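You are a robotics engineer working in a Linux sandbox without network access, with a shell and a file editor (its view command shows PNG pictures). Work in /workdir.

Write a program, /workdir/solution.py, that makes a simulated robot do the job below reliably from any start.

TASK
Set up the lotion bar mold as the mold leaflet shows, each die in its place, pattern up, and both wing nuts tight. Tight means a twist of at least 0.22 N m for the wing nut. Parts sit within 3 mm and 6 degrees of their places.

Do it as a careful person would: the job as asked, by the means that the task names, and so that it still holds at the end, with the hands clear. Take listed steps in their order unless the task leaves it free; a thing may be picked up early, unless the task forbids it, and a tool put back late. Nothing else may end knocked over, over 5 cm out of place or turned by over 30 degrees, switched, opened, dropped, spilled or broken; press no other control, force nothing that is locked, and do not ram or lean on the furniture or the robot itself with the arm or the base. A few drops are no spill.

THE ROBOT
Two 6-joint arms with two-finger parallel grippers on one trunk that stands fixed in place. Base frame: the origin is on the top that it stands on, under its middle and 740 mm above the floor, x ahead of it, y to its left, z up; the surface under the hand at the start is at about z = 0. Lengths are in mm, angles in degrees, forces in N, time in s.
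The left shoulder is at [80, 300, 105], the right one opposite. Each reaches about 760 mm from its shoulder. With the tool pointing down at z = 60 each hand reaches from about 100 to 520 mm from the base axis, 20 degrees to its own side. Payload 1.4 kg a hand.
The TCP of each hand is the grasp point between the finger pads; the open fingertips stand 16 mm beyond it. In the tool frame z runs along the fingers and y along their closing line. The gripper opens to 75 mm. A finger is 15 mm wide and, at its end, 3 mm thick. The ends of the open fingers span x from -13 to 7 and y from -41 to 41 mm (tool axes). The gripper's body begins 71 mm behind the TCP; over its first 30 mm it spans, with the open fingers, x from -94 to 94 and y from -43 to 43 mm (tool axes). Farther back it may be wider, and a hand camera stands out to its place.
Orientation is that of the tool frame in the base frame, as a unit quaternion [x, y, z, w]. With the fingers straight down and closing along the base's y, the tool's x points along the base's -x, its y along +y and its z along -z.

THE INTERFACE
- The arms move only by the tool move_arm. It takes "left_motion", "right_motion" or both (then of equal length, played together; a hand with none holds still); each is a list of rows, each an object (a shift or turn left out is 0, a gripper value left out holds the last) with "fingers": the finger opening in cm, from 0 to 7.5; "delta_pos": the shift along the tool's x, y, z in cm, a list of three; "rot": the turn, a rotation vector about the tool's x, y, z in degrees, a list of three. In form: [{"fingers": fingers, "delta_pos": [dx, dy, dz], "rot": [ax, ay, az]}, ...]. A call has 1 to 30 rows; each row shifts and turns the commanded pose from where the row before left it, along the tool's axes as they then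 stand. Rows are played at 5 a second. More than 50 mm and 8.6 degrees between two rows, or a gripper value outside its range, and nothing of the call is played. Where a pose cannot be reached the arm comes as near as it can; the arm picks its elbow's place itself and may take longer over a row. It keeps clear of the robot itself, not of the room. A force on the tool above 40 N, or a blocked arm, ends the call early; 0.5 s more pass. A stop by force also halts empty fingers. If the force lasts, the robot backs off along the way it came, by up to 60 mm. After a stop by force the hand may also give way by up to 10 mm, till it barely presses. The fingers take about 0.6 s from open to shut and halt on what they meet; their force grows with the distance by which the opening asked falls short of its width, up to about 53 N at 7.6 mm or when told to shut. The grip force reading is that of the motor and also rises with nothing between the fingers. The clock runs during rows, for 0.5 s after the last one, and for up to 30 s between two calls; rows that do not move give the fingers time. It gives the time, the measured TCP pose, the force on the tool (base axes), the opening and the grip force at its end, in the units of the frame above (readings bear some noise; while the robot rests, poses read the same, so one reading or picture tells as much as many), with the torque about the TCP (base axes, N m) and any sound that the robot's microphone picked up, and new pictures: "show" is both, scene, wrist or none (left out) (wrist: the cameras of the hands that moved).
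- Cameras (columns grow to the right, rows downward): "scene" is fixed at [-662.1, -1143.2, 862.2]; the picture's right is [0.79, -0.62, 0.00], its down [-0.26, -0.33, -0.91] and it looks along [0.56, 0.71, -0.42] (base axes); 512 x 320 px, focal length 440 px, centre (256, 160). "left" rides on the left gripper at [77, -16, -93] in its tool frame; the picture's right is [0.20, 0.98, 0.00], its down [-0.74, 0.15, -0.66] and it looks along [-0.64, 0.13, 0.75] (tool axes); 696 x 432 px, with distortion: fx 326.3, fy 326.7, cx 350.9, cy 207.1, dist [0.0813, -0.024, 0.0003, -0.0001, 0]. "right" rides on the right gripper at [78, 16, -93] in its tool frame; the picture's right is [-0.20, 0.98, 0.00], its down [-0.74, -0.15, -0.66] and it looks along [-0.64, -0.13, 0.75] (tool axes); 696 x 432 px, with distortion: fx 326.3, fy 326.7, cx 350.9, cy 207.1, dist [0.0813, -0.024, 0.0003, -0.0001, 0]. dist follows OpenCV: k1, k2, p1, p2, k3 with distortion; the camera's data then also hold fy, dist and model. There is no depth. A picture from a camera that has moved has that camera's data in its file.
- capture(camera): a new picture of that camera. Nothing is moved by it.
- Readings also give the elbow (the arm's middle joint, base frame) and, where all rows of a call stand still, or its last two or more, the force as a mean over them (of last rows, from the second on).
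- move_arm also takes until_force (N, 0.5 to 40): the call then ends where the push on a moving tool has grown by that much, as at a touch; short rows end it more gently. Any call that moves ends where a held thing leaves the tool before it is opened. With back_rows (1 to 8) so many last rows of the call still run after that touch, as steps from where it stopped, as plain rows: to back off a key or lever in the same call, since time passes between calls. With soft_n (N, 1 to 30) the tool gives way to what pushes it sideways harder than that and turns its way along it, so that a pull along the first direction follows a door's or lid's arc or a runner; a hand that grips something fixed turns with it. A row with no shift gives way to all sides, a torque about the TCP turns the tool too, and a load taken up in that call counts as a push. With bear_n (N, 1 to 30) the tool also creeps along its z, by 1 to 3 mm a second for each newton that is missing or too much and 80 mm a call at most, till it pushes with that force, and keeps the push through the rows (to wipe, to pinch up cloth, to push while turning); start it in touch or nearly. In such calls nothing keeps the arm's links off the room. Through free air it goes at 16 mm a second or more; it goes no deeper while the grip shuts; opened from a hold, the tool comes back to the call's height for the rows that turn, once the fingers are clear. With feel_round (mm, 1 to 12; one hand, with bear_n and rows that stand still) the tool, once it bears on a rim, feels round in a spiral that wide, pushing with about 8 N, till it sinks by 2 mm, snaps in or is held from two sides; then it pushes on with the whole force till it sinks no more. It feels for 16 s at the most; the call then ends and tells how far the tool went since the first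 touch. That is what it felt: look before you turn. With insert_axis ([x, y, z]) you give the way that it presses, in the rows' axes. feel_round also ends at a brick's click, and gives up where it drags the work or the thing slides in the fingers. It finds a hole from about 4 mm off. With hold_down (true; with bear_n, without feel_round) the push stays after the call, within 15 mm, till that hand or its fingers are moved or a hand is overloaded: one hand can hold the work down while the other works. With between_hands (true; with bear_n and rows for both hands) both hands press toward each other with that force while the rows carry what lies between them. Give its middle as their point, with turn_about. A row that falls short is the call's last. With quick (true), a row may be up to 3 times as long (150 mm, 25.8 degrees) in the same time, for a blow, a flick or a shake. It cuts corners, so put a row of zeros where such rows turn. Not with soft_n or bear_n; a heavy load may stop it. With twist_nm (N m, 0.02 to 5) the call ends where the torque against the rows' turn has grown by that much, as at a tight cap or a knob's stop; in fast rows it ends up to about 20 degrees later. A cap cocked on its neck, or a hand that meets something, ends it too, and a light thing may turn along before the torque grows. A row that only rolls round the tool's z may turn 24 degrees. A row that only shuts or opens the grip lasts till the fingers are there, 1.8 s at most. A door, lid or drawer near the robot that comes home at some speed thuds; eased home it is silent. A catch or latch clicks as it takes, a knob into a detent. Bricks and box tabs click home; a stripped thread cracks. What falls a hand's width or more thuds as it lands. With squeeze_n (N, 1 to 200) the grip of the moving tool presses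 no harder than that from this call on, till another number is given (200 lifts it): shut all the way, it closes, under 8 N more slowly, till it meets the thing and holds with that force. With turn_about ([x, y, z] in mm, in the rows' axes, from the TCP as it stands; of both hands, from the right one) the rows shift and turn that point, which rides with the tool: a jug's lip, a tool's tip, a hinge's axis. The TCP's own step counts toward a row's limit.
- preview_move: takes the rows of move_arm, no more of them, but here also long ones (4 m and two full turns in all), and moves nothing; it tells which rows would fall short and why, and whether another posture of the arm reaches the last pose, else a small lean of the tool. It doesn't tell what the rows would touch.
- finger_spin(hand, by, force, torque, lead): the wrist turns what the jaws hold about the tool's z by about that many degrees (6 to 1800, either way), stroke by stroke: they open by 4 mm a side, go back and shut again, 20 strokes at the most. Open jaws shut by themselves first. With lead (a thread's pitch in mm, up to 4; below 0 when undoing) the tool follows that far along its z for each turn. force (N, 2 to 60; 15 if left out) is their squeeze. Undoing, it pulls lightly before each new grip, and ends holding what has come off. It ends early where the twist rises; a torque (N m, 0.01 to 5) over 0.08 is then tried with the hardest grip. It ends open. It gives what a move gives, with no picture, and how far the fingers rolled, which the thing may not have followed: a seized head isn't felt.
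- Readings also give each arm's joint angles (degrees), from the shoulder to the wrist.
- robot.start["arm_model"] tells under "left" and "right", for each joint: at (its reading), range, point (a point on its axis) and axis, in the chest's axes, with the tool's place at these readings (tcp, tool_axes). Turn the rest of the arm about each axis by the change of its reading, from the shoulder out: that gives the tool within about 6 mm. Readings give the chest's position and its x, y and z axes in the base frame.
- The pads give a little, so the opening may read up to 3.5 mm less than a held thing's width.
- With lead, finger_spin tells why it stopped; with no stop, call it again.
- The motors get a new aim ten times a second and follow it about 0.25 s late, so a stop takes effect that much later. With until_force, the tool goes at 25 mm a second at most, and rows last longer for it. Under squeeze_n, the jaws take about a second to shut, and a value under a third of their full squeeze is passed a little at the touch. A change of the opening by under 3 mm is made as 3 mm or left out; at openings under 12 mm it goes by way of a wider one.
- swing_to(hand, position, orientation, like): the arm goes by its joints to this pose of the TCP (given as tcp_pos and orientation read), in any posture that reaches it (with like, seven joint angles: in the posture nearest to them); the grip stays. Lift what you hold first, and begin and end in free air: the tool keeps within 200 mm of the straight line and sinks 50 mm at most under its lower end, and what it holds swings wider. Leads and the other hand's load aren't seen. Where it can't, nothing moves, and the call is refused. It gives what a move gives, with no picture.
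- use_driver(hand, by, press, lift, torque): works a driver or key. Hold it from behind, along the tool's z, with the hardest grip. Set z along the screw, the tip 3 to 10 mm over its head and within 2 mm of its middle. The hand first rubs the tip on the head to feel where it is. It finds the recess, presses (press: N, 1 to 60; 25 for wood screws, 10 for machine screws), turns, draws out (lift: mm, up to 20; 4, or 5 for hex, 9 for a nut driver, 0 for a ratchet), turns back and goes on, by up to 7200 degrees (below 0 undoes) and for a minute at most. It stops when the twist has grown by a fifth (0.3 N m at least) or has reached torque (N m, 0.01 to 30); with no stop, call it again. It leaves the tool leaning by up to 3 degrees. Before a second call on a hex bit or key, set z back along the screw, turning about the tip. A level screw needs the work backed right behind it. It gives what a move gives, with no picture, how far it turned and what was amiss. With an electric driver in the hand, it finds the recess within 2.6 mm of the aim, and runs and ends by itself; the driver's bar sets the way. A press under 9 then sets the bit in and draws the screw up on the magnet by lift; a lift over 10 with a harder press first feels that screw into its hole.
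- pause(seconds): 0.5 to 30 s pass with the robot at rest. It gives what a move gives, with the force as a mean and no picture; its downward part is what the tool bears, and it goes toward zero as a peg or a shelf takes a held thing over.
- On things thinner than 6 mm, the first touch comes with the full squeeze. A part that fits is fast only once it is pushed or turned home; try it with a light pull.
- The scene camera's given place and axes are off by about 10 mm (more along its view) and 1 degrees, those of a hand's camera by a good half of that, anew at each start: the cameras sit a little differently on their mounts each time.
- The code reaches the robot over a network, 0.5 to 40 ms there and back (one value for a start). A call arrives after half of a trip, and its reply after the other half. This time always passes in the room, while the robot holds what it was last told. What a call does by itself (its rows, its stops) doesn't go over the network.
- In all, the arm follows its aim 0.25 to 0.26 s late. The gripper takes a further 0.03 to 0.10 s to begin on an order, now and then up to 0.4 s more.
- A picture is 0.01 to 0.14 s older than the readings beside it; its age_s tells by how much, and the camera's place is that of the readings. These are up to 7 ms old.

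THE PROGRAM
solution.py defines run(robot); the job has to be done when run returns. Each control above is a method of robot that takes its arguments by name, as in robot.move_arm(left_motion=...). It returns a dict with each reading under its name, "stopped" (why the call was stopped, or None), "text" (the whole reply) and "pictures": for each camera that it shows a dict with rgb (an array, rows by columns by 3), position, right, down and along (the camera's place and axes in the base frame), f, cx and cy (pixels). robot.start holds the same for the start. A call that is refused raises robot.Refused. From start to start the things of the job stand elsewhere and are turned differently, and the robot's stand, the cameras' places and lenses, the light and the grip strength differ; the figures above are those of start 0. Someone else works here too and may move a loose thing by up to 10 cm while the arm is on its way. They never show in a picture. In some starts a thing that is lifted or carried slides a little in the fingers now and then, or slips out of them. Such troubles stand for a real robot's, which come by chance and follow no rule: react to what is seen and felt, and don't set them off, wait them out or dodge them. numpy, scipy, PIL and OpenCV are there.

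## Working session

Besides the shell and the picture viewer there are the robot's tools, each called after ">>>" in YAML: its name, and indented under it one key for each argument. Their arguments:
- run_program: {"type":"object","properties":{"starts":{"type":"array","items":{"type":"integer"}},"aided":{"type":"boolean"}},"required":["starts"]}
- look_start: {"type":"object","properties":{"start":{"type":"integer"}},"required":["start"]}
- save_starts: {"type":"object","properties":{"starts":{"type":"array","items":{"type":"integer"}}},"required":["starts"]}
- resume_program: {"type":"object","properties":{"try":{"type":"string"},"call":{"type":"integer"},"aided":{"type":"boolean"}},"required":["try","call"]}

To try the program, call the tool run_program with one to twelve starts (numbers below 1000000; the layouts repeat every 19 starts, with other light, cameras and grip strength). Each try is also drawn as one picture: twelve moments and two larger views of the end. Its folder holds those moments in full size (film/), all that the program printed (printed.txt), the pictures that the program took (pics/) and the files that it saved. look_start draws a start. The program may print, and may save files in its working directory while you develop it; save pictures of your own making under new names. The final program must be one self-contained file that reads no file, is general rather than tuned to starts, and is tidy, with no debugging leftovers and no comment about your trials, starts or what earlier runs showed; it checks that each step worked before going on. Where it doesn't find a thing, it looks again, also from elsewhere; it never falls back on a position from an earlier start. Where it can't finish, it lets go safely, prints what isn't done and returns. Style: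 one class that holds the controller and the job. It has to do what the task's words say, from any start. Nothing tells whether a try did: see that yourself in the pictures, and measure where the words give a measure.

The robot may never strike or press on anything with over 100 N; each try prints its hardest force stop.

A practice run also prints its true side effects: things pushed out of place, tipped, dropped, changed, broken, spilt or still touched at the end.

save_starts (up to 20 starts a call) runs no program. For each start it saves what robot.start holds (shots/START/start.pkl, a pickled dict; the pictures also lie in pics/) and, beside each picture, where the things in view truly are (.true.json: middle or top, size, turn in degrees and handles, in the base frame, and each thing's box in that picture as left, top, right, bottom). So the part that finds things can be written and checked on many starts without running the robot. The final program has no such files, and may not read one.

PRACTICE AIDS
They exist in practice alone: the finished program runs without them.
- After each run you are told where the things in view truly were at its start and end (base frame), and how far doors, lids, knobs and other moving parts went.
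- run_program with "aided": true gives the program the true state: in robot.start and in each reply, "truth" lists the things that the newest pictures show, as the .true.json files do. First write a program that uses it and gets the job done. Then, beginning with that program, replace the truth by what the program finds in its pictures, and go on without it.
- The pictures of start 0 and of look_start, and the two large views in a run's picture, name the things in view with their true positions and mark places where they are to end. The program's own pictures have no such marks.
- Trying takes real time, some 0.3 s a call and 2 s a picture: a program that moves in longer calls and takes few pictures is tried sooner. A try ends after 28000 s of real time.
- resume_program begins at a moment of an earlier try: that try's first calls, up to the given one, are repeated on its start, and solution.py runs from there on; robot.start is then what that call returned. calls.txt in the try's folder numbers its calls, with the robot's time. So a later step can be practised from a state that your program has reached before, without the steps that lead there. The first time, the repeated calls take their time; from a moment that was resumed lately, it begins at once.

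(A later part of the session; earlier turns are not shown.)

```bash
cd /workdir; sed -n 1,480p solution.py
```

```text
"""Sets up the lotion bar mold: dies, walls, dividers, clamp frame and wing nuts.

The right hand brings the small parts within reach of the left hand, which assembles.
Everything is found with the hand cameras, by fitting box models to the pictures; the same
fits calibrate the arms, steer each part into its place and check that it sits there.
Poses are 4 x 4 matrices; lengths are in mm and angles in degrees.
"""
from collections import namedtuple
from contextlib import suppress
from functools import cache, partial
from itertools import combinations, islice, product
from types import SimpleNamespace

import cv2
import numpy as np
from numpy.linalg import inv, norm
from scipy.optimize import least_squares
from scipy.spatial.transform import Rotation

LEFT, RIGHT = 'left', 'right'
OTHER = {LEFT: RIGHT, RIGHT: LEFT}


# ---------------------------------------------------------------- poses

def pose(x=0.0, y=0.0, z=0.0, yaw=0.0):
    c, s = np.cos(np.radians(yaw)), np.sin(np.radians(yaw))
    return np.array([[c, -s, 0, x], [s, c, 0, y], [0, 0, 1, z], [0, 0, 0, 1]])


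def exp_pose(step):
    """The pose of a shift and a rotation vector."""
    T = np.eye(4)
    T[:3, :3] = cv2.Rodrigues(np.radians(np.array(step[3:], float)))[0]
    T[:3, 3] = step[:3]
    return T


def log_pose(T):
    """The shift and the rotation vector of a pose."""
    return np.r_[T[:3, 3], Rotation.from_matrix(T[:3, :3]).as_rotvec(degrees=True)]


def adjoint(T):
    """Turns a small step in the axes of T into the same step in the axes that T is given in."""
    R = T[:3, :3]
    return np.block([[R, np.radians(np.cross(T[:3, 3], R.T).T)], [np.zeros((3, 3)), R]])


def tilt(x=0.0, y=0.0):
    return exp_pose([0, 0, 0, x, y, 0])


def apply(T, points):
    return np.asarray(points, float) @ T[:3, :3].T + T[:3, 3]


def yaw_of(T):
    return np.degrees(np.arctan2(T[1, 0], T[0, 0]))


def wrap(angle, period=360):
    return (angle + period / 2) % period - period / 2


def level(T, z=None):
    """The pose with its tilt taken out, and at height z if that is given."""
    return pose(T[0, 3], T[1, 3], T[2, 3] if z is None else z, yaw_of(T))


def turned_like(T, other):
    """The pose, or the same turned half round if that is more like the other one."""
    return T @ pose(yaw=180) if T[:2, 0] @ other[:2, 0] < 0 else T


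def apart(A, B):
    return norm(A[:2, 3] - B[:2, 3])


DOWN = np.diag([-1.0, 1.0, -1.0, 1.0])  # the tool with its fingers down, facing +x


# ---------------------------------------------------------------- the arms

ARM_BASE = {LEFT: np.array([60.0, 300.0, 105.0]), RIGHT: np.array([60.0, -300.0, 105.0])}
MIRROR = {LEFT: -1, RIGHT: 1}
SHOULDER, UPPER_ARM, FOREARM, WRIST_LINK, ELBOW_BEND = 20.0, 264.0, 252.2, 74.2, np.radians(13.76)
WRIST_TO_TCP = np.array([44.4, 0.0, 166.0])
JOINT_MIN = np.array([-148.0, -88, 2, -88, 2, -118])
JOINT_MAX = np.array([173.0, 118, 175, 88, 178, 118])


def forward_kinematics(hand, joints):
    """The tool pose for these joint angles."""
    pan, lift, elbow, bend, swing, roll = np.radians(joints)
    side = MIRROR[hand]
    out = np.array([np.cos(pan), side * np.sin(pan), 0])
    across = np.array([-out[1], out[0], 0])

    def ray(angle):
        return np.sin(angle) * out + [0, 0, np.cos(angle)]

    total = lift + elbow + bend
    wrist = (ARM_BASE[hand] + SHOULDER * out + UPPER_ARM * ray(lift)
             + FOREARM * ray(lift + elbow - ELBOW_BEND) + WRIST_LINK * ray(total))
    z = np.sin(swing) * ray(total) + side * np.cos(swing) * across
    ahead = ray(total - np.pi / 2)
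    x = -np.cos(roll) * ahead - side * np.sin(roll) * np.cross(z, ahead)
    T = np.eye(4)
    T[:3, :3] = np.c_[x, np.cross(z, x), z]
    T[:3, 3] = wrist + T[:3, :3] @ WRIST_TO_TCP
    return T


def inverse_kinematics(hand, T):
    """Joint angles for a tool pose; beyond reach the elbow comes out straight."""
    side = MIRROR[hand]
    wrist = apply(T, -WRIST_TO_TCP) - ARM_BASE[hand]
    pan = np.arctan2(wrist[1], wrist[0])
    out = np.array([np.cos(pan), np.sin(pan), 0])
    x, z = T[:3, 0], T[:3, 2]
    total = np.arctan2(z @ out, z[2]) % (2 * np.pi)
    swing = np.arccos(np.clip(side * (z[1] * out[0] - z[0] * out[1]), -1, 1))
    r = norm(wrist[:2]) - SHOULDER - WRIST_LINK * np.sin(total)
    h = wrist[2] - WRIST_LINK * np.cos(total)
    fold = np.arccos(np.clip((r * r + h * h - UPPER_ARM ** 2 - FOREARM ** 2) / (2 * UPPER_ARM * FOREARM), -1, 1))
    lift = np.arctan2(r, h) - np.arctan2(FOREARM * np.sin(fold), UPPER_ARM + FOREARM * np.cos(fold))
    elbow = fold + ELBOW_BEND
    ahead = -np.cos(total) * out + [0, 0, np.sin(total)]
    roll = np.arctan2(np.cross(x, ahead) @ z, -ahead @ x)
    return np.degrees([side * pan, lift, elbow, total - lift - elbow, swing, side * roll])


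def joint_margin(joints):
    """Degrees left to the nearest joint limit or to a stretched elbow."""
    return min((joints - JOINT_MIN).min(), (JOINT_MAX - joints).min(), joints[2] - 25)


# How large an arm's errors may be: joint zeros, sag of two joints, place and tilt of its foot, camera mount.
ERROR_SPREAD = np.array([1.5, 1.5, 1.5, 2.5, 2, 2.5, 0.7, 0.7, 0.1, 0.1, 5, 0.5, 0.5, 0.4, 0.2, 0.5, 0.25, 0.25, 0.25])


def true_pose(hand, read, errors):
    """Where the tool is when its pose is read as `read`."""
    joints = inverse_kinematics(hand, read)
    upper = UPPER_ARM * np.sin(np.radians(joints[1])) - 60
    fore = FOREARM * np.sin(np.radians(joints[1] + joints[2]) - ELBOW_BEND) - 220
    sag = [0, errors[6] * (upper + 0.6 * fore) / 300, errors[7] * fore / 500, 0, 0, 0]
    foot = pose(*ARM_BASE[hand][:2]) @ exp_pose([*errors[8:13], 0]) @ pose(*-ARM_BASE[hand][:2])
    return foot @ forward_kinematics(hand, joints + errors[:6] + sag) @ inv(forward_kinematics(hand, joints)) @ read


def motor_pose(hand, T, errors):
    """The pose to ask for so that the tool truly comes to T."""
    read = T
    for _ in range(3):
        read = T @ inv(true_pose(hand, read, errors)) @ read
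    return read


def polar_pose(hand, azimuth, radius, z, pitch=0.0, roll=0.0):
    """A tool pose told from the foot of the arm; pitch tips the fingers outward."""
    return (pose(*ARM_BASE[hand][:2], 0, azimuth) @ pose(radius, 0, z) @ tilt(y=-pitch)
            @ pose(yaw=roll) @ DOWN)


def bearing(hand, T):
    """Azimuth and radius of a pose, told from the foot of the arm."""
    x, y = T[:2, 3] - ARM_BASE[hand][:2]
    return np.degrees(np.arctan2(y, x)), np.hypot(x, y)


# ---------------------------------------------------------------- pictures

# The outline of a finger in the tool frame, with y counted from its inner face.
FINGER_OUTLINE = np.array([[7.4, 22.48, -48], [7.13, 7.56, -11.67], [7.04, 2.73, 16.12],
                           [5.7, 0.19, 16.57], [-6.75, -0.36, 13.73], [-29.7, 0.9, -12.5]])
FINGER_WAIST = [[7.2, 7.6, -11.7], [7.2, 0, -11.7], [-29, 0, -11.7], [-22, 5, -11.7]]
FINGER_SOLIDS = [np.array(FINGER_WAIST + [[7.1, 0, 16.6], [7.1, 2.8, 16.2], [-7, 0, 14]]),
                 np.array(FINGER_WAIST + [[7.4, 24, -51], [7.4, 24, -65], [7.4, 0, -65], [-80, 0, -68], [-45, 1, -30]])]
GRIPPER_BODY = np.array(list(product([7], [-50, 50], [-55, -95])))


@cache
def gripper_points(gap):
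    """Points all over the fingers and the underside of the gripper, whose far side hangs lower, in the tool frame."""
    fingers = np.vstack([np.linspace(a, b, 12) for solid in FINGER_SOLIDS for a, b in combinations(solid, 2)])
    fingers += [0, gap / 2, 0]
    body = [(x, y, -71 if x > -60 else -45) for x, y in product(np.linspace(-100, 94, 26), np.linspace(-48, 48, 13))]
    return np.vstack([fingers, fingers * [1, -1, 1], body])


def project(view, points):
    """Pixels of points that are given in the camera's frame."""
    return points[..., :2] / np.maximum(points[..., 2:], 1) * view.focal + view.centre


def sample(image, pixels):
    """The image's values at these pixels; 0 outside it."""
    flat = pixels.reshape(len(pixels), -1, 2).astype(np.float32)
    values = cv2.remap(image, flat[..., 0], flat[..., 1], cv2.INTER_LINEAR, borderMode=cv2.BORDER_CONSTANT)
    return values.reshape(pixels.shape[:-1] + image.shape[2:])


def paint(image, pixels, value=1):
    """Fills the convex hull of some pixels."""
    corners = np.round(np.clip(pixels, -1e5, 1e5) * 16).astype(np.int32)
    cv2.fillConvexPoly(image, cv2.convexHull(corners), value, shift=4)


def develop(picture):
    """A picture without its distortion, in linear light."""
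    focal = np.array([picture['f'], picture['fy']])
    centre = np.array([picture['cx'], picture['cy']]) - 0.5
    K = np.array([[focal[0], 0, centre[0]], [0, focal[1], centre[1]], [0, 0, 1]])
    rows, columns = picture['rgb'].shape[:2]
    maps = cv2.initUndistortRectifyMap(K, np.array(picture['dist'], float), None, K, (columns, rows), cv2.CV_32FC1)
    light = ((picture['rgb'] / 255) ** 2.2).astype(np.float32)
    light = np.maximum(cv2.GaussianBlur(cv2.remap(light, *maps, cv2.INTER_CUBIC), (0, 0), 0.7), 0)
    inside = (maps[0] > 3) & (maps[0] < columns - 4) & (maps[1] > 3) & (maps[1] < rows - 4)
    return SimpleNamespace(focal=focal, centre=centre, light=light, clear=inside.astype(np.float32), members={})


def mask_gripper(view, mount, gap):
    """Strikes the fingers and the gripper's body from the usable pixels."""
    covered = np.zeros(view.clear.shape, np.uint8)
    solids = [(solid + [0, gap / 2, 0]) * [1, side, 1] for solid in FINGER_SOLIDS for side in (-1, 1)]
    for solid in solids + [GRIPPER_BODY]:
        paint(covered, project(view, apply(inv(mount), solid)))
    view.clear *= 1 - cv2.dilate(covered, np.ones((7, 7)))


def find_edges(view, pixels, normals, reach, member=None, plain=None):
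    """Looks along the normals for the edge that leads out of the pixels of `member`.

    Any other edge counts by `plain`. Gives the distance to each edge and a weight, which is 0 where there is none.
    """
    steps = np.arange(-reach - 3, reach + 3.1, 0.5)
    line = pixels[:, None] + steps[:, None] * normals[:, None]
    along = normals[:, None, ::-1] * [-1.2, 1.2]
    light = sum(sample(view.light, line + k * along) for k in (-1, 0, 1)) / 3
    slope = np.zeros(line.shape[:2])
    slope[:, 1:-1] = norm(light[:, 2:] - light[:, :-2], axis=2)
    contrast = slope / (norm(light, axis=2) + 0.01)
    peak = (slope >= np.roll(slope, 1, 1)) & (slope > np.roll(slope, -1, 1)) & (abs(steps) <= reach)
    score = peak * (contrast > 0.05) * np.minimum(contrast / 0.15, 1) * (sample(view.clear, line) > 0.99)
    if member is not None:
        share = sum(sample(member, line + k * along) for k in (-1, 0, 1)) / 3
        drop = sum(np.roll(share, k, 1) - np.roll(share, -k, 1) for k in (3, 4, 5)) / 3
        score *= np.maximum(plain[:, None], drop * (drop > 0.25) * (plain[:, None] < 0.7))
    best = (score * np.exp(-(steps / reach) ** 2)).argmax(1).clip(1, len(steps) - 2)
    rows = np.arange(len(pixels))
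    before, top, after = (slope[rows, best + k] for k in (-1, 0, 1))
    fine = 0.25 * (before - after) / np.minimum(before - 2 * top + after, -1e-9)
    return steps[best] + fine.clip(-0.5, 0.5), score[rows, best]


def image_motion(view, T, points, directions):
    """Pixels and edge normals of model points, and how a small move of the model shifts them."""
    seen = apply(T, points)
    pixels = project(view, seen)
    normals = project(view, apply(T, points + 0.1 * directions[0])) - pixels
    normals = normals[:, ::-1] * [-1, 1] / (norm(normals, axis=1, keepdims=True) + 1e-12)
    outward = project(view, apply(T, points + 0.1 * directions[1])) - pixels
    normals *= np.sign((normals * outward).sum(1, keepdims=True))
    scaled = normals * view.focal
    gradient = np.c_[scaled, -(scaled * seen[:, :2]).sum(1) / seen[:, 2]] / seen[:, 2:] @ T[:3, :3]
    return pixels, normals, np.c_[gradient, np.radians(np.cross(points, gradient))]


def fit_mount(view, nominal, gap):
    """The camera's true pose in the tool frame, from the outline of the open fingers."""
    points, tangents = [], []
    for side in (-1, 1):
        corners = (FINGER_OUTLINE + [0, gap / 2, 0]) * [1, side, 1]
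        for a, b, count in zip(corners, corners[1:], (16, 12, 2, 6, 14)):
            points += [a + t * (b - a) for t in np.linspace(0, 1, count + 2)[1:-1]]
            tangents += [side * (b - a) / norm(b - a)] * count
    points, tangents = np.array(points), np.array(tangents)
    directions = np.array([tangents, np.cross(tangents, nominal[:3, 3] - points) / 100])
    normals = image_motion(view, inv(nominal), points, directions)[1]
    shade = np.log(cv2.GaussianBlur(view.light.max(2), (0, 0), 1) + 0.002)
    shifts = np.array(list(product(range(-14, 15), range(-14, 15), range(-24, 25, 2))), float)
    pixels = project(view, apply(inv(nominal), points) + shifts[:, None])
    step = (sample(shade, pixels + 3 * normals) - sample(shade, pixels - 3 * normals)).clip(-0.8, 0.8).mean(1)
    T = exp_pose([*shifts[step.argmax()], 0, 0, 0]) @ inv(nominal)
    stiffness = np.diag(1 / np.array([5, 4, 6, 0.5, 0.5, 0.5]) ** 2)
    for reach in (6, 4, 3, 3, 2, 2, 2):
        pixels, normals, J = image_motion(view, T, points, directions)
        offset, weight = find_edges(view, pixels, normals, reach)
        weight *= sample(shade, pixels + 3 * normals) > sample(shade, pixels - 3 * normals)
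        weight /= (1 + (offset / (0.2 * reach)) ** 2) * 0.4 ** 2
        T = T @ exp_pose(np.linalg.solve(J.T * weight @ J + stiffness,
                                         J.T @ (weight * offset) - stiffness @ log_pose(nominal @ T)))
    return inv(T), np.mean((weight > 0) & (abs(offset) < 0.7))


def read_tool(reply, hand):
    """The tool's pose as the motors tell it."""
    T = np.eye(4)
    T[:3, :3] = Rotation.from_quat(reply[hand + '_orientation']).as_matrix()
    T[:3, 3] = reply[hand + '_tcp_pos']
    return T


def read_camera(picture):
    """The camera's pose as the motors tell it."""
    T = np.eye(4)
    T[:3, :3] = Rotation.from_matrix(np.c_[picture['right'], picture['down'], picture['along']]).as_matrix()
    T[:3, 3] = picture['position']
    return T

# ---------------------------------------------------------------- the parts

def prism(polygon, low, high, axes=(0, 1, 2), taper=1.0):
    """A convex polygon (counter-clockwise) drawn out from low to high, where it is smaller by `taper`."""
    polygon = np.array(polygon, float)
    bottom, top = (np.c_[polygon * k, np.full(len(polygon), z)] for z, k in ((low, 1), (high, taper)))
    sides = np.cross(np.roll(bottom, -1, 0) - bottom, top - bottom)
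    normals = np.vstack([sides, [0, 0, -1], [0, 0, 1]])
    offsets = np.r_[(sides * bottom).sum(1), -low, high]
    edges = np.concatenate([np.stack(ends, 1) for ends in
                            ((bottom, np.roll(bottom, 1, 0)), (top, np.roll(top, 1, 0)), (bottom, top))])
    return SimpleNamespace(corners=np.vstack([bottom, top])[:, axes], normals=normals[:, axes],
                           offsets=offsets, edges=edges[..., axes])


def box(length, width, low, high, x=0.0, y=0.0):
    return prism(np.array([[-1, -1], [1, -1], [1, 1], [-1, 1]]) * [length / 2, width / 2] + [x, y], low, high)


def cylinder(radius, low, high, x=0.0, taper=1.0):
    turn = np.arange(16) * np.pi / 8
    return prism(np.c_[np.cos(turn), np.sin(turn)] * radius * 1.013 + [x, 0], low, high, taper=taper)


def part(name, colour, solids, holes=(), period=180, spacing=2.0, face=None, lowest=-1.0):
    """A model of solids less holes, which looks the same again after a turn by `period`.

    It holds points along its edges; `rim` marks those round its top face. Below `lowest` its holder may hide it.
    """
    points, tangents = [], []
    for a, b in np.concatenate([solid.edges for solid in [*solids, *holes]]):
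        count = max(1, round(norm(b - a) / spacing))
        points += [a + (k + 0.5) / count * (b - a) for k in range(count)]
        tangents += [(b - a) / norm(b - a)] * count
    points, tangents = np.array(points), np.array(tangents)
    corners = np.vstack([solid.corners for solid in solids])
    height = corners[:, 2].max()

    def within(group, spots):
        return np.any([(spots @ solid.normals.T < solid.offsets).all(1) for solid in group], axis=0)

    def material(spots):
        return within(solids, spots) & ~within(holes, spots)

    aside, below = 0.15 * np.cross(tangents, [0, 0, 1]), points - [0, 0, 0.05]
    rim = (abs(points[:, 2] - (face or height)) < 0.01) & (material(below + aside) != material(below - aside))
    return SimpleNamespace(name=name, kind=name.split()[-1], colour=colour, solids=solids, holes=holes, period=period,
                           points=points, tangents=tangents, rim=rim, corners=corners, height=height, lowest=lowest,
                           middle=np.array([0, 0, height / 2]), radius=norm(corners[:, :2], axis=1).max())


# The plate's origin is the middle of its top face; its label lies toward -y. All other origins are underneath.
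PLATE_TOP, TRAY_TOP, RAIL_TOP, STUD_X, STUD_HEIGHT = 17.0, 5.0, 15.0, 110.0, 68.0
DIE_HEIGHT, BOSS_HEIGHT, GROOVE_DEPTH, GROOVE_Y = 14.0, 5.0, 6.0, 23.5
BOSS_X, SLOT_X = (-56.4, 0.0, 56.4), (-84.6, -28.2, 28.2, 84.6)
PLATE = part('plate', 'steel', [box(259.1, 99.4, -0.1, 0)], [box(170, 14, -0.1, 0, y=-40)], 360, 3, lowest=-0.05)
PLATE_OUTLINE = part('plate', 'steel or label', PLATE.solids, spacing=3, lowest=-0.05)
PLATE_BODY = part('plate', 'steel', [box(259.1, 99.4, -PLATE_TOP, 0)])
STUDS = part('studs', 'steel', [cylinder(4, 0, STUD_HEIGHT, x) for x in (-STUD_X, STUD_X)])
DIES = {colour: part(colour + ' die', colour, [box(48, 34, 0, DIE_HEIGHT)]) for colour in ('yellow', 'pink', 'green')}
WALL = part('wall', 'ivory', [box(186.3, 11, 0, 46)], [box(7.2, 4, 0, 46, x, 3.5) for x in SLOT_X], 360, lowest=4)
DIVIDER = part('divider', 'blue', [box(42.8, 5.9, 0, 40)], spacing=1.2, lowest=8)
FRAME = part('frame', 'black', [box(250, 58, 0, 8)],
             [box(50.3, 36, 0, 8, x) for x in BOSS_X] + [cylinder(4.8, 0, 8, x) for x in (-STUD_X, STUD_X)],
             spacing=3, lowest=7.9)
FRAME_OUTLINE = part('frame', 'black', FRAME.solids, spacing=3, lowest=FRAME.lowest)
WING = np.array([[7, 2.5], [17, 7], [20.5, 18.5], [18, 20.6], [12, 20.3], [7.2, 12.4]])
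WINGS = [prism(wing, -1.85, 1.85, (0, 2, 1)) for wing in (WING, WING[::-1] * [-1, 1])]
NUT = part('wing nut', 'yellow', [cylinder(9.55, 0, 12.1, taper=0.82), *WINGS], [cylinder(4.35, 0, 12.1)], face=12.1)


def altered(thing, **changes):
    return SimpleNamespace(**{**vars(thing), **changes})


def whole(model):
    """The model with its lower edges too, for a part that is out of its holder."""
    return altered(model, lowest=-1)


def top_face(model):
    """The model with only the edges round its top face, which show even when it sits between other parts."""
    return altered(model, **{key: vars(model)[key][model.rim] for key in ('points', 'tangents', 'rim')})


def covers(model, eye, points, within=np.inf):
    """Which of the sight lines from the eye through the points meet the model, within so many times their length."""
    def span(solid):
        slope = (points - eye) @ solid.normals.T + 1e-12
        reach = (solid.offsets - solid.normals @ eye) / slope
        return np.where(slope < 0, reach, -np.inf).max(1), np.where(slope > 0, reach, np.inf).min(1)

    gaps = [span(hole) for hole in model.holes]
    hit = np.zeros(len(points), bool)
    for start, end in map(span, model.solids):
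        through = np.any([(a < start + 1e-6) & (b > end - 1e-6) for a, b in gaps], axis=0)
        hit |= (end > start) & (start < within) & ~through
    return hit


def outline(model, eye, with_rim=False):
    """Points of the model's silhouette, their directions along it and out of it, and which are only rim."""
    aside = np.cross(model.tangents, model.points - eye)
    aside /= norm(aside, axis=1, keepdims=True) + 1e-9
    behind, ahead = (covers(model, eye, model.points + step * aside).astype(int) for step in (-0.15, 0.15))
    outward = behind - ahead
    keep = ((outward != 0) | (model.rim & with_rim)) & (model.points[:, 2] > model.lowest)
    aside[outward < 0] *= -1
    return model.points[keep], np.array([model.tangents[keep], aside[keep]]), outward[keep] == 0


# ---------------------------------------------------------------- finding the parts

def ramp(values, zero, one):
    return np.clip((values - zero) / (one - zero), 0, 1)


def log_colours(view):
    """Logarithms of red over green, of blue over green and of green."""
    logs = np.log(cv2.GaussianBlur(view.light, (0, 0), 0.8) + 0.001)
    return np.dstack([logs[..., 0] - logs[..., 1], logs[..., 2] - logs[..., 1], logs[..., 1]])


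def table_colour(views):
    """The commonest dull green, by which the camera's colour cast is taken out."""
    colours = np.vstack([view.colours[view.clear > 0][::3] for view in views])
    counts, reds, blues = np.histogram2d(*colours[:, :2].T, 50, [[-0.85, -0.25], [-0.45, 0.15]])
    blurred = cv2.GaussianBlur(counts, (0, 0), 2)
    blurred *= (blues[None, 1:] - reds[1:, None] > 0) * (blues[None, 1:] + reds[1:, None] < -0.3)
    red, blue = np.unravel_index(blurred.argmax(), counts.shape)
    return np.median(colours[norm(colours[:, :2] - [reds[red], blues[blue]], axis=1) < 0.1], axis=0)


def membership(view, colour):
    """For each pixel, from 0 to 1, whether it has this colour."""
    if colour in view.members:
        return view.members[colour]
    red, blue, shade = np.moveaxis(view.colours, 2, 0)
    pale = ramp(red - blue, 0.9, 0.65) * ramp(shade, -1.9, -1.4)
    if colour == 'steel':
        member = pale * ramp(red - blue, 0, 0.09) * ramp(red, 0.25, 0.38)
    elif colour == 'steel or label':
        member = np.maximum(pale * ramp(red - blue, 0.05, 0.16) * ramp(red, 0.2, 0.34),
                            cv2.dilate(ramp(blue - red, 0.12, 0.3), np.ones((3, 3))))
    elif colour == 'ivory':
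        member = pale * ramp(red - blue, 0.12, 0.27) * ramp(red, 0.2, 0.34)
    elif colour == 'table':
        member = ramp(np.hypot(red, blue), 0.24, 0.16)
    elif colour == 'black':
        member = ramp(shade, -1.1, -1.9)
    elif colour == 'blue':
        member = ramp(blue - red, 0.35, 0.95)
    elif colour == 'green':
        member = ramp(blue, -0.2, -0.6) * ramp(red, 0.4, 0.2)
    elif colour == 'pink':
        member = ramp(red, 0.7, 1.05) * ramp(blue, -0.1, 0.1)
    else:
        member = ramp(red - blue, 0.8, 1.7) * ramp(blue, -0.1, -0.4) * ramp(red, 0.2, 0.4)
    return view.members.setdefault(colour, member.astype(np.float32))


def without(view, things, margin=4):
    """The view with some things, given as (model, pose), struck from its usable pixels."""
    covered = np.zeros(view.clear.shape, np.uint8)
    for model, T in things:
        for solid in model.solids:
            corners = apply(inv(view.camera) @ T, solid.corners)
            if corners[:, 2].max() > 1:
```

```bash
cd /workdir; sed -n 481,960p solution.py
```

```text
                paint(covered, project(view, corners))
    covered = cv2.dilate(covered, np.ones((2 * margin + 1, 2 * margin + 1)))
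    return altered(view, clear=view.clear * (1 - covered))


def fit(view, model, guess, spread, reaches, start=None, colourless=0.0, axes=np.eye(4), around=()):
    """Moves a model from a guessed pose onto its edges in the view.

    The guess is trusted within `spread` along and about `axes`, a pose in the model's frame. Edges where its colour
    does not end count by `colourless`. Things `around` it, as (model, pose), may hide it. `quality` is the share
    of edge points that match, and `across` is that share for the edges that run along the y of the axes.
    """
    member = membership(view, model.colour)
    scaled = adjoint(inv(axes)) / np.array(spread, float)[:, None]
    stiffness = scaled.T @ scaled
    T = guess if start is None else start
    for reach in reaches:
        seen = inv(view.camera) @ T
        points, directions, crease = outline(model, inv(seen)[:3, 3], reach <= 4)
        pixels, normals, J = image_motion(view, seen, points, directions)
        usable = (sample(view.clear, pixels) > 0.99) & (apply(seen, points)[:, 2] > 10) if len(points) else []
        for other, place in around if len(points) else ():
            usable &= ~covers(other, (inv(place) @ view.camera)[:3, 3], apply(inv(place) @ T, points), 1.01)
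        if np.sum(usable) < 6:
            return SimpleNamespace(pose=guess, quality=0.0, across=0.0, hits=0, usable=0, seen=0.0,
                                   information=np.zeros((6, 6)))
        J, plain = J[usable], np.where(crease[usable], 0.7, colourless)
        offset, strength = find_edges(view, pixels[usable], normals[usable], reach, member, plain)
        pull = stiffness @ log_pose(inv(guess) @ T)
        step, slack = np.zeros(6), 0.2 * norm(J[:, :3], axis=1)  # the pixels that 0.2 mm make
        for scale in (0.5, 0.25, 0.15):
            weight = strength / (1 + ((offset - J @ step) / (slack + scale * reach)) ** 2)
            information = J.T * weight @ J
            step = np.linalg.solve(information + stiffness, J.T @ (weight * offset) - pull)
        T = T @ exp_pose(step)
    miss = offset - J @ step
    matched = (strength > 0) & (abs(miss) < 0.7 + slack)
    across = matched[abs(directions[0][usable] @ axes[:3, 1]) > 0.9]
    return SimpleNamespace(pose=T, quality=matched.mean(), across=across.mean() if len(across) > 3 else 1.0,
                           hits=matched.sum(), usable=len(matched), seen=np.mean(usable), information=information)


def from_above(view, image, low, high, z, grain):
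    """An image of the view laid out on the plane at height z; rows go with y and columns with x."""
    x, y = (np.arange(a, b, grain) for a, b in zip(low, high))
    plane = np.dstack([*np.meshgrid(x, y), np.full((len(y), len(x)), z)])
    return sample(image, project(view, apply(inv(view.camera), plane)))


def stencil(model, T, eye, z, grain, half):
    """The model's silhouette as it falls on the plane at height z, about the model's own place."""
    image = np.zeros((2 * half + 1, 2 * half + 1), np.float32)
    for solids, value in ((model.solids, 1), (model.holes if model.height < 10 else (), 0)):
        for solid in solids:
            rays = apply(T, solid.corners if value else solid.corners * [1, 1, 0.5]) - eye
            spots = eye[:2] + rays[:, :2] * (z - eye[2]) / rays[:, 2:]
            paint(image, (spots - T[:2, 3]) / grain + half, value)
    return image


def detect(view, model, z, low, high, most=1):
    """Rough poses (score, pose) of a model that stands at height z between the corners low and high."""
    model = PLATE_OUTLINE if model is PLATE else model
    grain = 1.0 if model.radius < 40 else 2.5
    half = int((model.radius + 0.8 * model.height + 10) / grain)
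    plane, eye = z + model.height / 2, view.camera[:3, 3]
    low, high = np.array(low) - half * grain, np.array(high) + half * grain
    evidence = from_above(view, (2 * membership(view, model.colour) - 1) * view.clear, low, high, plane, grain)
    size = int(model.radius / grain) | 1
    found, untried = [], np.ones(evidence[half:-half, half:-half].shape, np.uint8)
    for _ in range(most):
        near, around = (cv2.blur(np.maximum(evidence, 0), (k * size, k * size))[half:-half, half:-half] for k in (1, 3))
        density = (near - around) * untried
        if density.max() < 0.04:
            break
        spot = np.array(np.unravel_index(density.argmax(), density.shape))
        cv2.circle(untried, spot[::-1].tolist(), size, 0, -1)
        step = np.clip(500 / model.radius, 4, 15)
        yaws, window = np.arange(0, 180, step), int(model.radius / grain)
        for _ in range(2):
            a = np.maximum(spot - window, 0)
            area = evidence[a[0]:spot[0] + window + 2 * half + 1, a[1]:spot[1] + window + 2 * half + 1]
            place, results = low + (spot[::-1] + half) * grain, []
            for yaw in yaws:
                inside = stencil(model, pose(*place, z, yaw), eye, plane, grain, half)
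                ring = cv2.dilate(inside, np.ones((7, 7))) - inside
                pattern = inside / inside.sum() - ring / ring.sum()
                _, score, _, at = cv2.minMaxLoc(cv2.matchTemplate(area, pattern, cv2.TM_CCORR))
                results.append((score / 2, yaw, a + at[::-1], inside))
            score, yaw, spot, inside = max(results, key=lambda result: result[0])
            yaws, window = yaw + np.linspace(-step, step, 7), 8
        found.append((score, pose(*(low + (spot[::-1] + half) * grain), z, yaw)))
        taken = evidence[spot[0]:spot[0] + 2 * half + 1, spot[1]:spot[1] + 2 * half + 1]
        taken[(cv2.dilate(inside, np.ones((7, 7))) > 0) & (taken > 0)] = 0
    return found


def settle_fit(view, model, guess, spread):
    """Fits a model from a rough guess; of a plate or wall it also tells which way round it is."""
    near = np.clip(14 * view.focal[0] / norm(guess[:3, 3] - view.camera[:3, 3]), 8, 24)
    rough = fit(view, PLATE_OUTLINE if model is PLATE else model, guess, spread, [near, near * 0.7, near * 0.4, 4])
    ways = [pose()] if model.period == 180 else [pose(), pose(yaw=180)]
    fits = [fit(view, model, guess @ way, spread, [4, 3, 2], start=rough.pose @ way) for way in ways]
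    return max(fits, key=lambda result: slot_contrast(view, result.pose) if model is WALL else result.quality)


def slot_contrast(view, T):
    """How much darker a wall's top is at its slots than beside them."""
    spots = np.array([[[x + dx, 3, WALL.height] for dx in (0, -6.5 * np.sign(x))] for x in SLOT_X])
    pixels = project(view, apply(inv(view.camera) @ T, spots))
    shade = sample(view.colours[..., 2], pixels)
    return ((shade[:, 1] - shade[:, 0]).clip(-0.5, 0.5) * (sample(view.clear, pixels).min(1) > 0.99)).sum()


def shows_pocket(view, T):
    """Whether the upper face of a die at T is its underside, which is plain but for a pocket."""
    x, y = np.meshgrid(np.arange(-20, 20.1, 0.5), np.arange(-13.5, 13.6, 0.5))
    pixels = project(view, apply(inv(view.camera) @ T @ pose(z=DIE_HEIGHT), np.dstack([x, y, 0 * x])))
    edges = np.hypot(*np.gradient(sample(view.colours[..., 2], pixels))) * (sample(view.clear, pixels) > 0.99)
    outside = np.maximum(abs(x) - 10.5, abs(y) - 6.5)
    rim = np.percentile(cv2.dilate(edges, np.ones((7, 7)))[outside == 0], 25)
    around = np.percentile(edges[outside > 3], 95)
    return rim > 2 * (around + 0.005)


def patches(view, colour, least, closing):
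    """The middle pixels, the sight lines and the sizes of the patches that have this colour by at least so much."""
    mask = (membership(view, colour) * view.clear > least).astype(np.uint8)
    mask = cv2.morphologyEx(mask, cv2.MORPH_CLOSE, np.ones((closing, closing)))
    stats, centres = (values[1:] for values in cv2.connectedComponentsWithStats(mask)[2:])
    rays = np.c_[(centres - view.centre) / view.focal, np.ones(len(centres))] @ view.camera[:3, :3].T
    return centres, rays, stats[:, 4]


def blobs_on_table(view, model):
    """The places of the patches that have the colour of a model and about its size."""
    _, rays, sizes = patches(view, model.colour, 0.7, 5)
    depths = (TRAY_TOP - view.camera[2, 3]) / np.minimum(rays[:, 2], -0.01)
    places, areas = view.camera[:2, 3] + depths[:, None] * rays[:, :2], sizes * depths ** 2 / view.focal.prod()
    near = ((places > WORKSPACE[0]) & (places < WORKSPACE[1])).all(1)
    return [pose(*place) for place in places[near & (areas > model.radius ** 2 / 6) & (areas < 200 * model.radius)]]


def breed(views, model, place, turns, tumbling):
    """Breeds random poses near a place till one fills the patches of the model's colour in all views."""
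    random, count = np.random.default_rng(0), len(turns)
    points = 0.96 * (model.points[random.permutation(len(model.points))[:64]] - model.middle)
    images = [cv2.GaussianBlur(membership(view, model.colour) * view.clear + 0.55 * (1 - view.clear), (0, 0), 1)
              for view in views]
    middles = place[:3, 3] + random.uniform([-30, -30, 0], [30, 30, 60], (count, 3))
    for spread in np.geomspace(12, 0.4, 16):
        bodies = middles[:, None] + points @ turns.as_matrix().transpose(0, 2, 1)
        score = ramp(bodies[..., 2].min(1), -10, -5)
        for view, image in zip(views, images):
            pixels = project(view, apply(inv(view.camera), bodies))
            spots = pixels - pixels.mean(1, keepdims=True)
            area = abs(np.linalg.det(spots.transpose(0, 2, 1) @ spots)) ** 0.5
            score = score * sample(image, pixels).mean(1) ** 3 * area
        parents = np.repeat(np.argsort(-score)[:count // 20], 20)
        noise = random.normal(size=(count, 6)) * random.random((count, 1))
        noise *= spread * np.array([1, 1, 1, 3 * tumbling, 3 * tumbling, 3])
        noise[0] = 0
        turns = Rotation.from_rotvec(noise[:, 3:], degrees=True) * turns[parents]
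        middles = middles[parents] + noise[:, :3]
    return exp_pose([*middles[0], *turns[0].as_rotvec(degrees=True)]) @ pose(*-model.middle)


def locate(views, model, place, ups):
    """The pose of a fallen part near a place, or None. It lies with one of `ups` upward, or else leans anyhow."""
    spins = Rotation.from_euler('z', np.linspace(0, 360, 2000)[:, None], degrees=True)
    families = [(spins * Rotation.align_vectors([[0, 0, 1]], [up])[0], 0) for up in ups]
    results = []
    for turns, tumbling in families + [(Rotation.random(4000, seed), 1) for seed in (0, 1)]:
        T, spread = breed(views, model, place, turns, tumbling), [1.5] * 3 + [4 if tumbling else 1] * 3
        for reaches in [6, 4], [4, 3], [3, 2]:
            fits = [fit(view, whole(model), T, spread, reaches, colourless=0.3) for view in views]
            total = sum(fitted.information for fitted in fits) + 0.05 * np.eye(6)
            pull = sum(fitted.information @ log_pose(inv(T) @ fitted.pose) for fitted in fits)
            T = T @ exp_pose(np.linalg.solve(total, pull))
        quality = sum(fitted.hits for fitted in fits) / max(60, sum(fitted.usable for fitted in fits))
        results.append((quality - 0.05 * tumbling, T))
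    quality, T = max(results, key=lambda result: result[0])
    return T if quality > 0.55 else None


def top_up(views, T, last):
    """The pose of a wall whose box is at T. It rolls about its length, so it still points as it did at `last`."""
    T, over = turned_like(T, last), pose(z=WALL.height) @ tilt(x=180)
    if abs(T[2, 2]) > 0.8:
        return T if T[2, 2] > 0 else T @ over
    T, depths = T if T[2, 1] > 0 else T @ over, []
    for view, x in product(views, SLOT_X[1:3]):
        pixels = project(view, apply(inv(view.camera) @ T, [[x + dx, 5.5, 23] for dx in range(-10, 11)]))
        shade = sample(view.colours[..., 2], pixels)
        depths.append((shade[[0, -1]].min() - shade.min()) * (sample(view.clear, pixels).min() > 0.99))
    return T if max(depths) > 0.2 else T @ over


def pattern_up(views, T):
    """The pose of a die whose box is at T, told from the one of its two faces that shows best."""
    def facing(view, way):
        eye = (inv(way) @ view.camera)[:3, 3] - [0, 0, DIE_HEIGHT]
        return eye[2] / norm(eye)

    over = pose(z=DIE_HEIGHT) @ tilt(x=180)
    view, T = max(product(views, (T, T @ over)), key=lambda pair: facing(*pair))
    good = [other for other in views if facing(other, T) > 0.8 * facing(view, T)]
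    return T @ over if any(shows_pocket(other, T) for other in good) else T


def read_die_order(view):
    """The dies' colours from left to right in the leaflet's drawing from above, or None if that is not in view."""
    def blobs(colour):
        ahead, height = WORKSPACE[1][0] - view.camera[0, 3], view.camera[2, 3]
        return [SimpleNamespace(colour=colour, pixel=centre, size=area ** 0.5, leftward=ray[1] / ray[0])
                for centre, ray, area in zip(*patches(view, colour, 0.4, 3))
                if area > 15 and ray[0] > 0 and height + ray[2] / ray[0] * ahead > 30]  # beyond what lies on the table

    orders = set()
    for trio in product(*map(blobs, DIES)):
        left, middle, right = sorted(trio, key=lambda blob: -blob.leftward)
        pitch = (right.pixel - left.pixel) / 2
        if (norm(left.pixel + pitch - middle.pixel) > 0.2 * norm(pitch)
                or not all(0.58 < blob.size / norm(pitch) < 1 for blob in trio)):
            continue
        # The black clamp frame is drawn along both sides of the row.
        across = np.outer(np.linspace(-0.55, 0.55, 23), pitch[::-1] * [-1, 1])
        shade = sample(view.colours[..., 2], np.array([blob.pixel + across for blob in trio]))
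        paper = np.percentile(sample(view.colours[..., 2], middle.pixel + 4 * across), 90)
        if max(shade[:, :8].min(1).max(), shade[:, -8:].min(1).max()) < paper - 2.1:
            orders.add((left.colour, middle.colour, right.colour))
    return orders.pop() if len(orders) == 1 else None

# ---------------------------------------------------------------- the job

OPEN = 75.0
LOOSE = [30, 30, 20, 4, 4, 8]  # how far a part may be from its guess before the arm is calibrated
LYING = [20, 20, 3, 0.7, 0.7, 8]  # and after, when it rests on something level
# Where the hands look about from: azimuth, radius, height and pitch.
LOOKOUTS = {LEFT: [(-30, 240, 170, 7), (-65, 190, 170, 7), (-30, 150, 170, 9), (35, 150, 170, 9), (35, 250, 170, 7)],
            RIGHT: [(5, 240, 170, 7), (10, 150, 170, 9), (50, 160, 170, 9), (40, 270, 170, 7)]}
PARKING = {LEFT: (10, 230, 150, 4), RIGHT: (0, 230, 150, 4)}
# From where things are studied to calibrate an arm: change of azimuth and radius, then height, pitch and roll.
OVER_DIES = [(0, -20, 120, 0, 0), (15, 20, 80, 0, 70), (-15, 20, 80, 0, -70), (0, 10, 70, 0, 0), (0, -60, 120, 20, 0)]
OVER_FRAME = [(0, -60, 130, 6, 0), (0, -20, 90, 0, 30), (0, -10, 90, 0, -30)]
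OVER_PLATE = [(0, 0, 135, 0, 0), (0, -20, 125, 0, 80), (0, -20, 125, 0, -80), (0, -70, 170, 18, 0),
              (-15, 20, 120, 0, 30), (15, -40, 120, 0, -30)]
TABLE, GRAIN = ((0, -300), (600, 560)), 4
POLE = 215.0  # from a stud to the point about which the plate turns when that stud is dragged
# For each kind of part: the TCP's height on it, the tool's turn, its shift toward the camera,
# the width between the fingers and how far they open to take it.
Grip = namedtuple('Grip', 'height turn shift width opening')
GRIPS = {'die': Grip(19, 0, 0, 34, 56), 'wall': Grip(46, 0, 48, 11, 36), 'divider': Grip(43, 0, 4.5, 6, 28),
         'frame': Grip(17, 90, 0, 62.5, OPEN), 'nut': Grip(18, 0, 0, 17, 40)}
PADS = pose(z=9)  # where the fingers touch a part, in the tool frame
# How a part that has fallen can be handled: the lines across which it can be gripped, as (axis, spot, width),
# and the ways it can lie, as (what points up, turns still needed, degrees by which it may be let go too early).
X, Y, Z = np.eye(3)
HANDLES = {'die': [(X, 7 * Z, 48), (Y, 7 * Z, 34), (Z, 7 * Z, 14)],
           'divider': [(X, 20 * Z, 42.8), (Z, 20 * Z, 40), (Y, 20 * Z, 6)],
           'nut': [(X, 17 * Z, 41), (Y, 7 * Z, 17)],
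           'wall': [(Y, 37 * Z, 11), *((Z, 23 * Z + x * X, 46) for x in (0, -45, 45, -70, 70))]}
RESTS = {'die': [(Z, 0, 33), (Y, 1, 12), (-Y, 1, 12), (X, 1, 9), (-X, 1, 9), (-Z, 2, 0)],
         'divider': [(Z, 0, 4), (-Z, 0, 4), (Y, 1, 40), (-Y, 1, 40), (X, 1, 0), (-X, 1, 0)],
         'nut': [(Z, 0, 30), (Y, 1, 0), (-Y, 1, 0), (0.79 * Y - 0.61 * Z, 2, 0), (-0.79 * Y - 0.61 * Z, 2, 0),
                 (-Z, 3, 0)],
         'wall': [(Z, 0, 0), (Y, 1, 0), (-Y, 1, 0)]}
OFF_CENTRE = {'die': 0.4, 'divider': 0.7, 'nut': 0, 'wall': 0}  # to turn it, it is gripped so far toward its coming top
PITCHES = 0, 14, -14, 28, -28, 35, 42
TAPS = [(0, 0)] * 2 + [(r * np.cos(2.4 * k), r * np.sin(2.4 * k)) for k, r in enumerate(np.linspace(0.6, 2, 16))]
TAP_DEPTH = 5.0
ROCKING = (2.5, 0), (-2.5, 0), (0, 1.5), (0, -1.5), (0, 0)  # frees the frame where it catches on the studs
FRAME_TOP, THREAD_TOP, THREAD_PITCH = 48.0, 55.5, 1.25  # above its thread a stud is plain
HUB_GRIP, CLEAR_OF_WINGS, WING_PLAY = pose(z=19.5) @ DOWN, 52.0, 20
# Twists as the wrist reads them, friction included. Beyond the full one the plate would turn on the table.
FIRM_TWIST, FULL_TWIST = 0.5, 0.8
WORKSPACE = (30, -420), (490, 680)
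HANDOVER = (190, 10, 0)  # about here both hands reach the table with ease
GIVING = pose(250, 10, 170) @ tilt(x=-45) @ DOWN  # the left tool when it holds a wall out to the right hand
POST_RADIUS = 50.0  # the robot's own post stands at the origin


class MoldJob:
    """Drives the arms and builds the mold. RuntimeError stands for a step that cannot be done."""

    def __init__(self, robot):
        self.robot = robot
        self.reply = robot.start
        hands = LEFT, RIGHT
        self.aim = {hand: read_tool(self.reply, hand) for hand in hands}  # as the motors count it
        self.nominal = {hand: inv(self.aim[hand]) @ read_camera(self.reply['pictures'][hand]) for hand in hands}
        self.errors = {hand: np.zeros(len(ERROR_SPREAD)) for hand in hands}
        self.sightings = {hand: [] for hand in hands}
        self.surveys = {hand: [] for hand in hands}
        self.held = {hand: None for hand in hands}  # (model, its pose in the tool frame)
        self.mount, self.cast = {}, {}
        self.lookouts = {hand: list(LOOKOUTS[hand]) for hand in hands}
        self.plate = self.room = None
        self.lost = None  # the last pose of a part that may lie astray
        self.heading = 0.0  # how the last fallen part pointed
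        self.placed = []  # (model, its pose in the plate's frame)

    # ------------------------------------------------------------ moving

    def tool(self, hand):
        return true_pose(hand, read_tool(self.reply, hand), self.errors[hand])

    def aimed(self, hand):
        return true_pose(hand, self.aim[hand], self.errors[hand])

    def gap(self, hand):
        return self.reply[hand + '_finger_gap']

    def joints_for(self, hand, T):
        return inverse_kinematics(hand, motor_pose(hand, T, self.errors[hand]))

    def margin(self, hand, T):
        return joint_margin(self.joints_for(hand, T))

    def reaches(self, hand, T, margin=2):
        return self.margin(hand, T) > margin

    def off_foot(self, hand, T):
        """Whether the hand's camera keeps clear of the foot of its own arm."""
        return bearing(hand, T @ self.mount[hand])[1] > 120

    def leaned(self, hand, T):
        """The pose, with the fingers tipped outward as far as it takes to reach it."""
        pivot = pose(*T[:3, 3], bearing(hand, T)[0])
        for pitch in range(0, 45, 2):
            tipped = pivot @ tilt(y=-pitch) @ inv(pivot) @ T
            if joint_margin(self.joints_for(hand, tipped) * [1, 1, 1, 1, 1, 0]) > 2:
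                return tipped
        raise RuntimeError(f'the {hand} hand cannot reach {T[:3, 3].round()}')

    def play(self, hand, motor_poses, fingers=None, **options):
        """Runs through the poses, one a row. Tells whether all of them were played."""
        for first in range(0, len(motor_poses), 30):
            path = [self.aim[hand]] + motor_poses[first:first + 30]
            steps = [log_pose(inv(a) @ b).round(5) for a, b in zip(path, path[1:])]
            grip = {} if fingers is None else {'fingers': float(np.clip(fingers, 0, OPEN)) / 10}
            rows = [{'delta_pos': (step[:3] / 10).tolist(), 'rot': step[3:].tolist(), **grip} for step in steps]
            self.reply = self.robot.move_arm(**{hand + '_motion': rows}, **options)
            halted = self.reply['stopped'] or any(key.startswith(hand + ' hand') for key in self.reply)
            self.aim[hand] = read_tool(self.reply, hand) if halted else path[-1]
            model, place = self.held[hand] or (None, None)
            if model and (self.gap(hand) < 2 or 'left the tool' in str(self.reply['stopped'])):
                self.held[hand], self.lost = None, self.tool(hand) @ place
                raise RuntimeError(f'the {model.name} has slipped out of the {hand} hand')
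            if halted:
                return False
        return True

    def straight(self, hand, *targets, step=20.0, **options):
        """Goes in straight lines through the targets, by `step` mm a row."""
        path = [self.aim[hand]]
        for target in targets:
            start, end = path[-1], motor_pose(hand, target, self.errors[hand])
            change = log_pose(inv(start) @ end)
            count = int(max(norm(change[:3]) / step, norm(change[3:]) / min(step, 7))) + 1
            path += [start @ exp_pose(change * k / count) for k in range(1, count + 1)]
        return self.play(hand, path[1:], **options)

    def swing(self, hand, target, **options):
        """Goes to the target by the joints, which keeps the wrist's roll within its range."""
        start, end = inverse_kinematics(hand, self.aim[hand]), self.joints_for(hand, target)
        change = abs(end - start)
        count = int(max((change[0] + change[5] + change[4] + abs((end - start)[1:4].sum())) / 7.5,
                        (change[0] + change[1] + change[2]) / 5)) + 1
        return self.play(hand, [forward_kinematics(hand, start + (end - start) * k / count)
                                for k in range(1, count + 1)], **options)

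    def travel(self, hand, target, fingers=None):
        """Goes up, across and down to the target, above the studs and whatever else stands about."""
        hanging = 17.0
        if self.held[hand]:
            model, grip = self.held[hand]
            hanging = max(hanging, apply(grip, model.corners)[:, 2].max())
        height = hanging + PLATE_TOP + STUD_HEIGHT + 15

        def above(T):
            return self.leaned(hand, pose(z=max(0, height - T[2, 3])) @ T)

        for _ in range(3):
            here = self.aimed(hand)
            if here[2, 3] < height - 3 and not self.straight(hand, above(here), step=25):
                azimuth, radius = bearing(hand, here)
                if radius < 260:  # the camera may be under the shoulder
                    self.straight(hand, pose(*apply(pose(yaw=azimuth), [15, 0, 10])) @ self.aimed(hand))
            elif not self.swing(hand, above(target), fingers=fingers):
                height = max(height, self.aimed(hand)[2, 3]) + 30
            elif target[2, 3] >= height or self.straight(hand, target, step=25):
                return
            else:
                break
        raise RuntimeError(f'the {hand} hand is blocked on its way')

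    def settle(self, hand, target, within=0.4):
        """Aims off by what the joints lag, till the readings agree with a nearby target."""
        for _ in range(4):
            miss = log_pose(inv(self.tool(hand)) @ target)
            if norm(miss[:3]) < within and norm(miss[3:]) < within:
                break
            self.straight(hand, self.aimed(hand) @ exp_pose(miss), step=10)

    def relax(self, hand):
        """Aims at where the tool is, so that it presses on nothing."""
        self.straight(hand, self.tool(hand), step=10)

    def lag(self, hand):
        """How far the tool is above its aim: it sags in free air, and is held up by what it presses on."""
        return self.tool(hand)[2, 3] - self.aimed(hand)[2, 3]

    def support(self, hand):
        """The upward force on the tool."""
        return self.reply[hand + '_contact_force'][2]

    def ease_off(self, hand, free):
        """Stops pressing down; `free` is the lag in free air."""
        self.straight(hand, pose(z=max(self.lag(hand) - free - 0.5, 0)) @ self.aimed(hand))

    def lower(self, hand, target, beyond):
        """Comes down till the tool is borne by something or is so far beyond the target. Gives its height over that."""
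        hover = pose(z=14) @ target
        if self.straight(hand, hover, step=10) and self.tool(hand)[2, 3] < hover[2, 3] + 4:
            self.settle(hand, hover, 0.7)
            free, idle, start = self.lag(hand), self.support(hand), self.aimed(hand)
            for depth in np.linspace(4, 14 + beyond, 6):
                moved = self.straight(hand, pose(z=-depth) @ start, step=3)
                if not moved or self.lag(hand) - free > (2.5 if self.support(hand) > idle + 3.5 else 4.5):
                    break
            self.ease_off(hand, free)
        return self.tool(hand)[2, 3] - target[2, 3]

    def visit(self, hand, *station, fingers=None):
        """Travels to a pose that is told from the foot of the arm."""
        self.travel(hand, self.leaned(hand, polar_pose(hand, *station)), fingers)

    def park(self, hand):
        target = self.leaned(hand, polar_pose(hand, *PARKING[hand]))
        if apart(self.aimed(hand), target) > 5:
            self.travel(hand, target)

    def set_fingers(self, hand, opening, **options):
        self.play(hand, [self.aim[hand]] * 2, opening, **options)

    # ------------------------------------------------------------ looking

    def shoot(self, hand):
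        """A picture from a hand's camera, with the opening of the fingers in it."""
        return self.robot.capture(camera=hand)['pictures'][hand], self.gap(hand)

    def view_of(self, hand, picture, gap):
        """The picture with its camera's pose and its true colours, by the calibration as it stands."""
        view = develop(picture)
        mask_gripper(view, self.mount[hand], gap)
        view.read = read_camera(picture) @ inv(self.nominal[hand])
        view.camera = self.camera(hand, view.read, self.errors[hand])
        view.colours = (log_colours(view) - self.cast.get(hand, 0)).astype(np.float32)
        return view

    def look(self, hand):
        return self.view_of(hand, *self.shoot(hand))

    def surveyed(self, *hands):
        """The views that these hands have had of the table, one at a time."""
        return (self.view_of(hand, *shot) for hand in hands for shot in self.surveys[hand])

    def camera(self, hand, read, errors):
        return true_pose(hand, read, errors) @ exp_pose(errors[13:]) @ self.mount[hand]

    def find_mount(self, hand):
        """Finds how the camera sits on its gripper."""
        for lookout in LOOKOUTS[hand]:
            self.visit(hand, *lookout, fingers=OPEN)
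            picture, gap = self.shoot(hand)
            self.mount[hand], quality = fit_mount(develop(picture), self.nominal[hand], gap)
            if quality > 0.7:
                return
        raise RuntimeError(f'the {hand} camera does not show the fingers')
```

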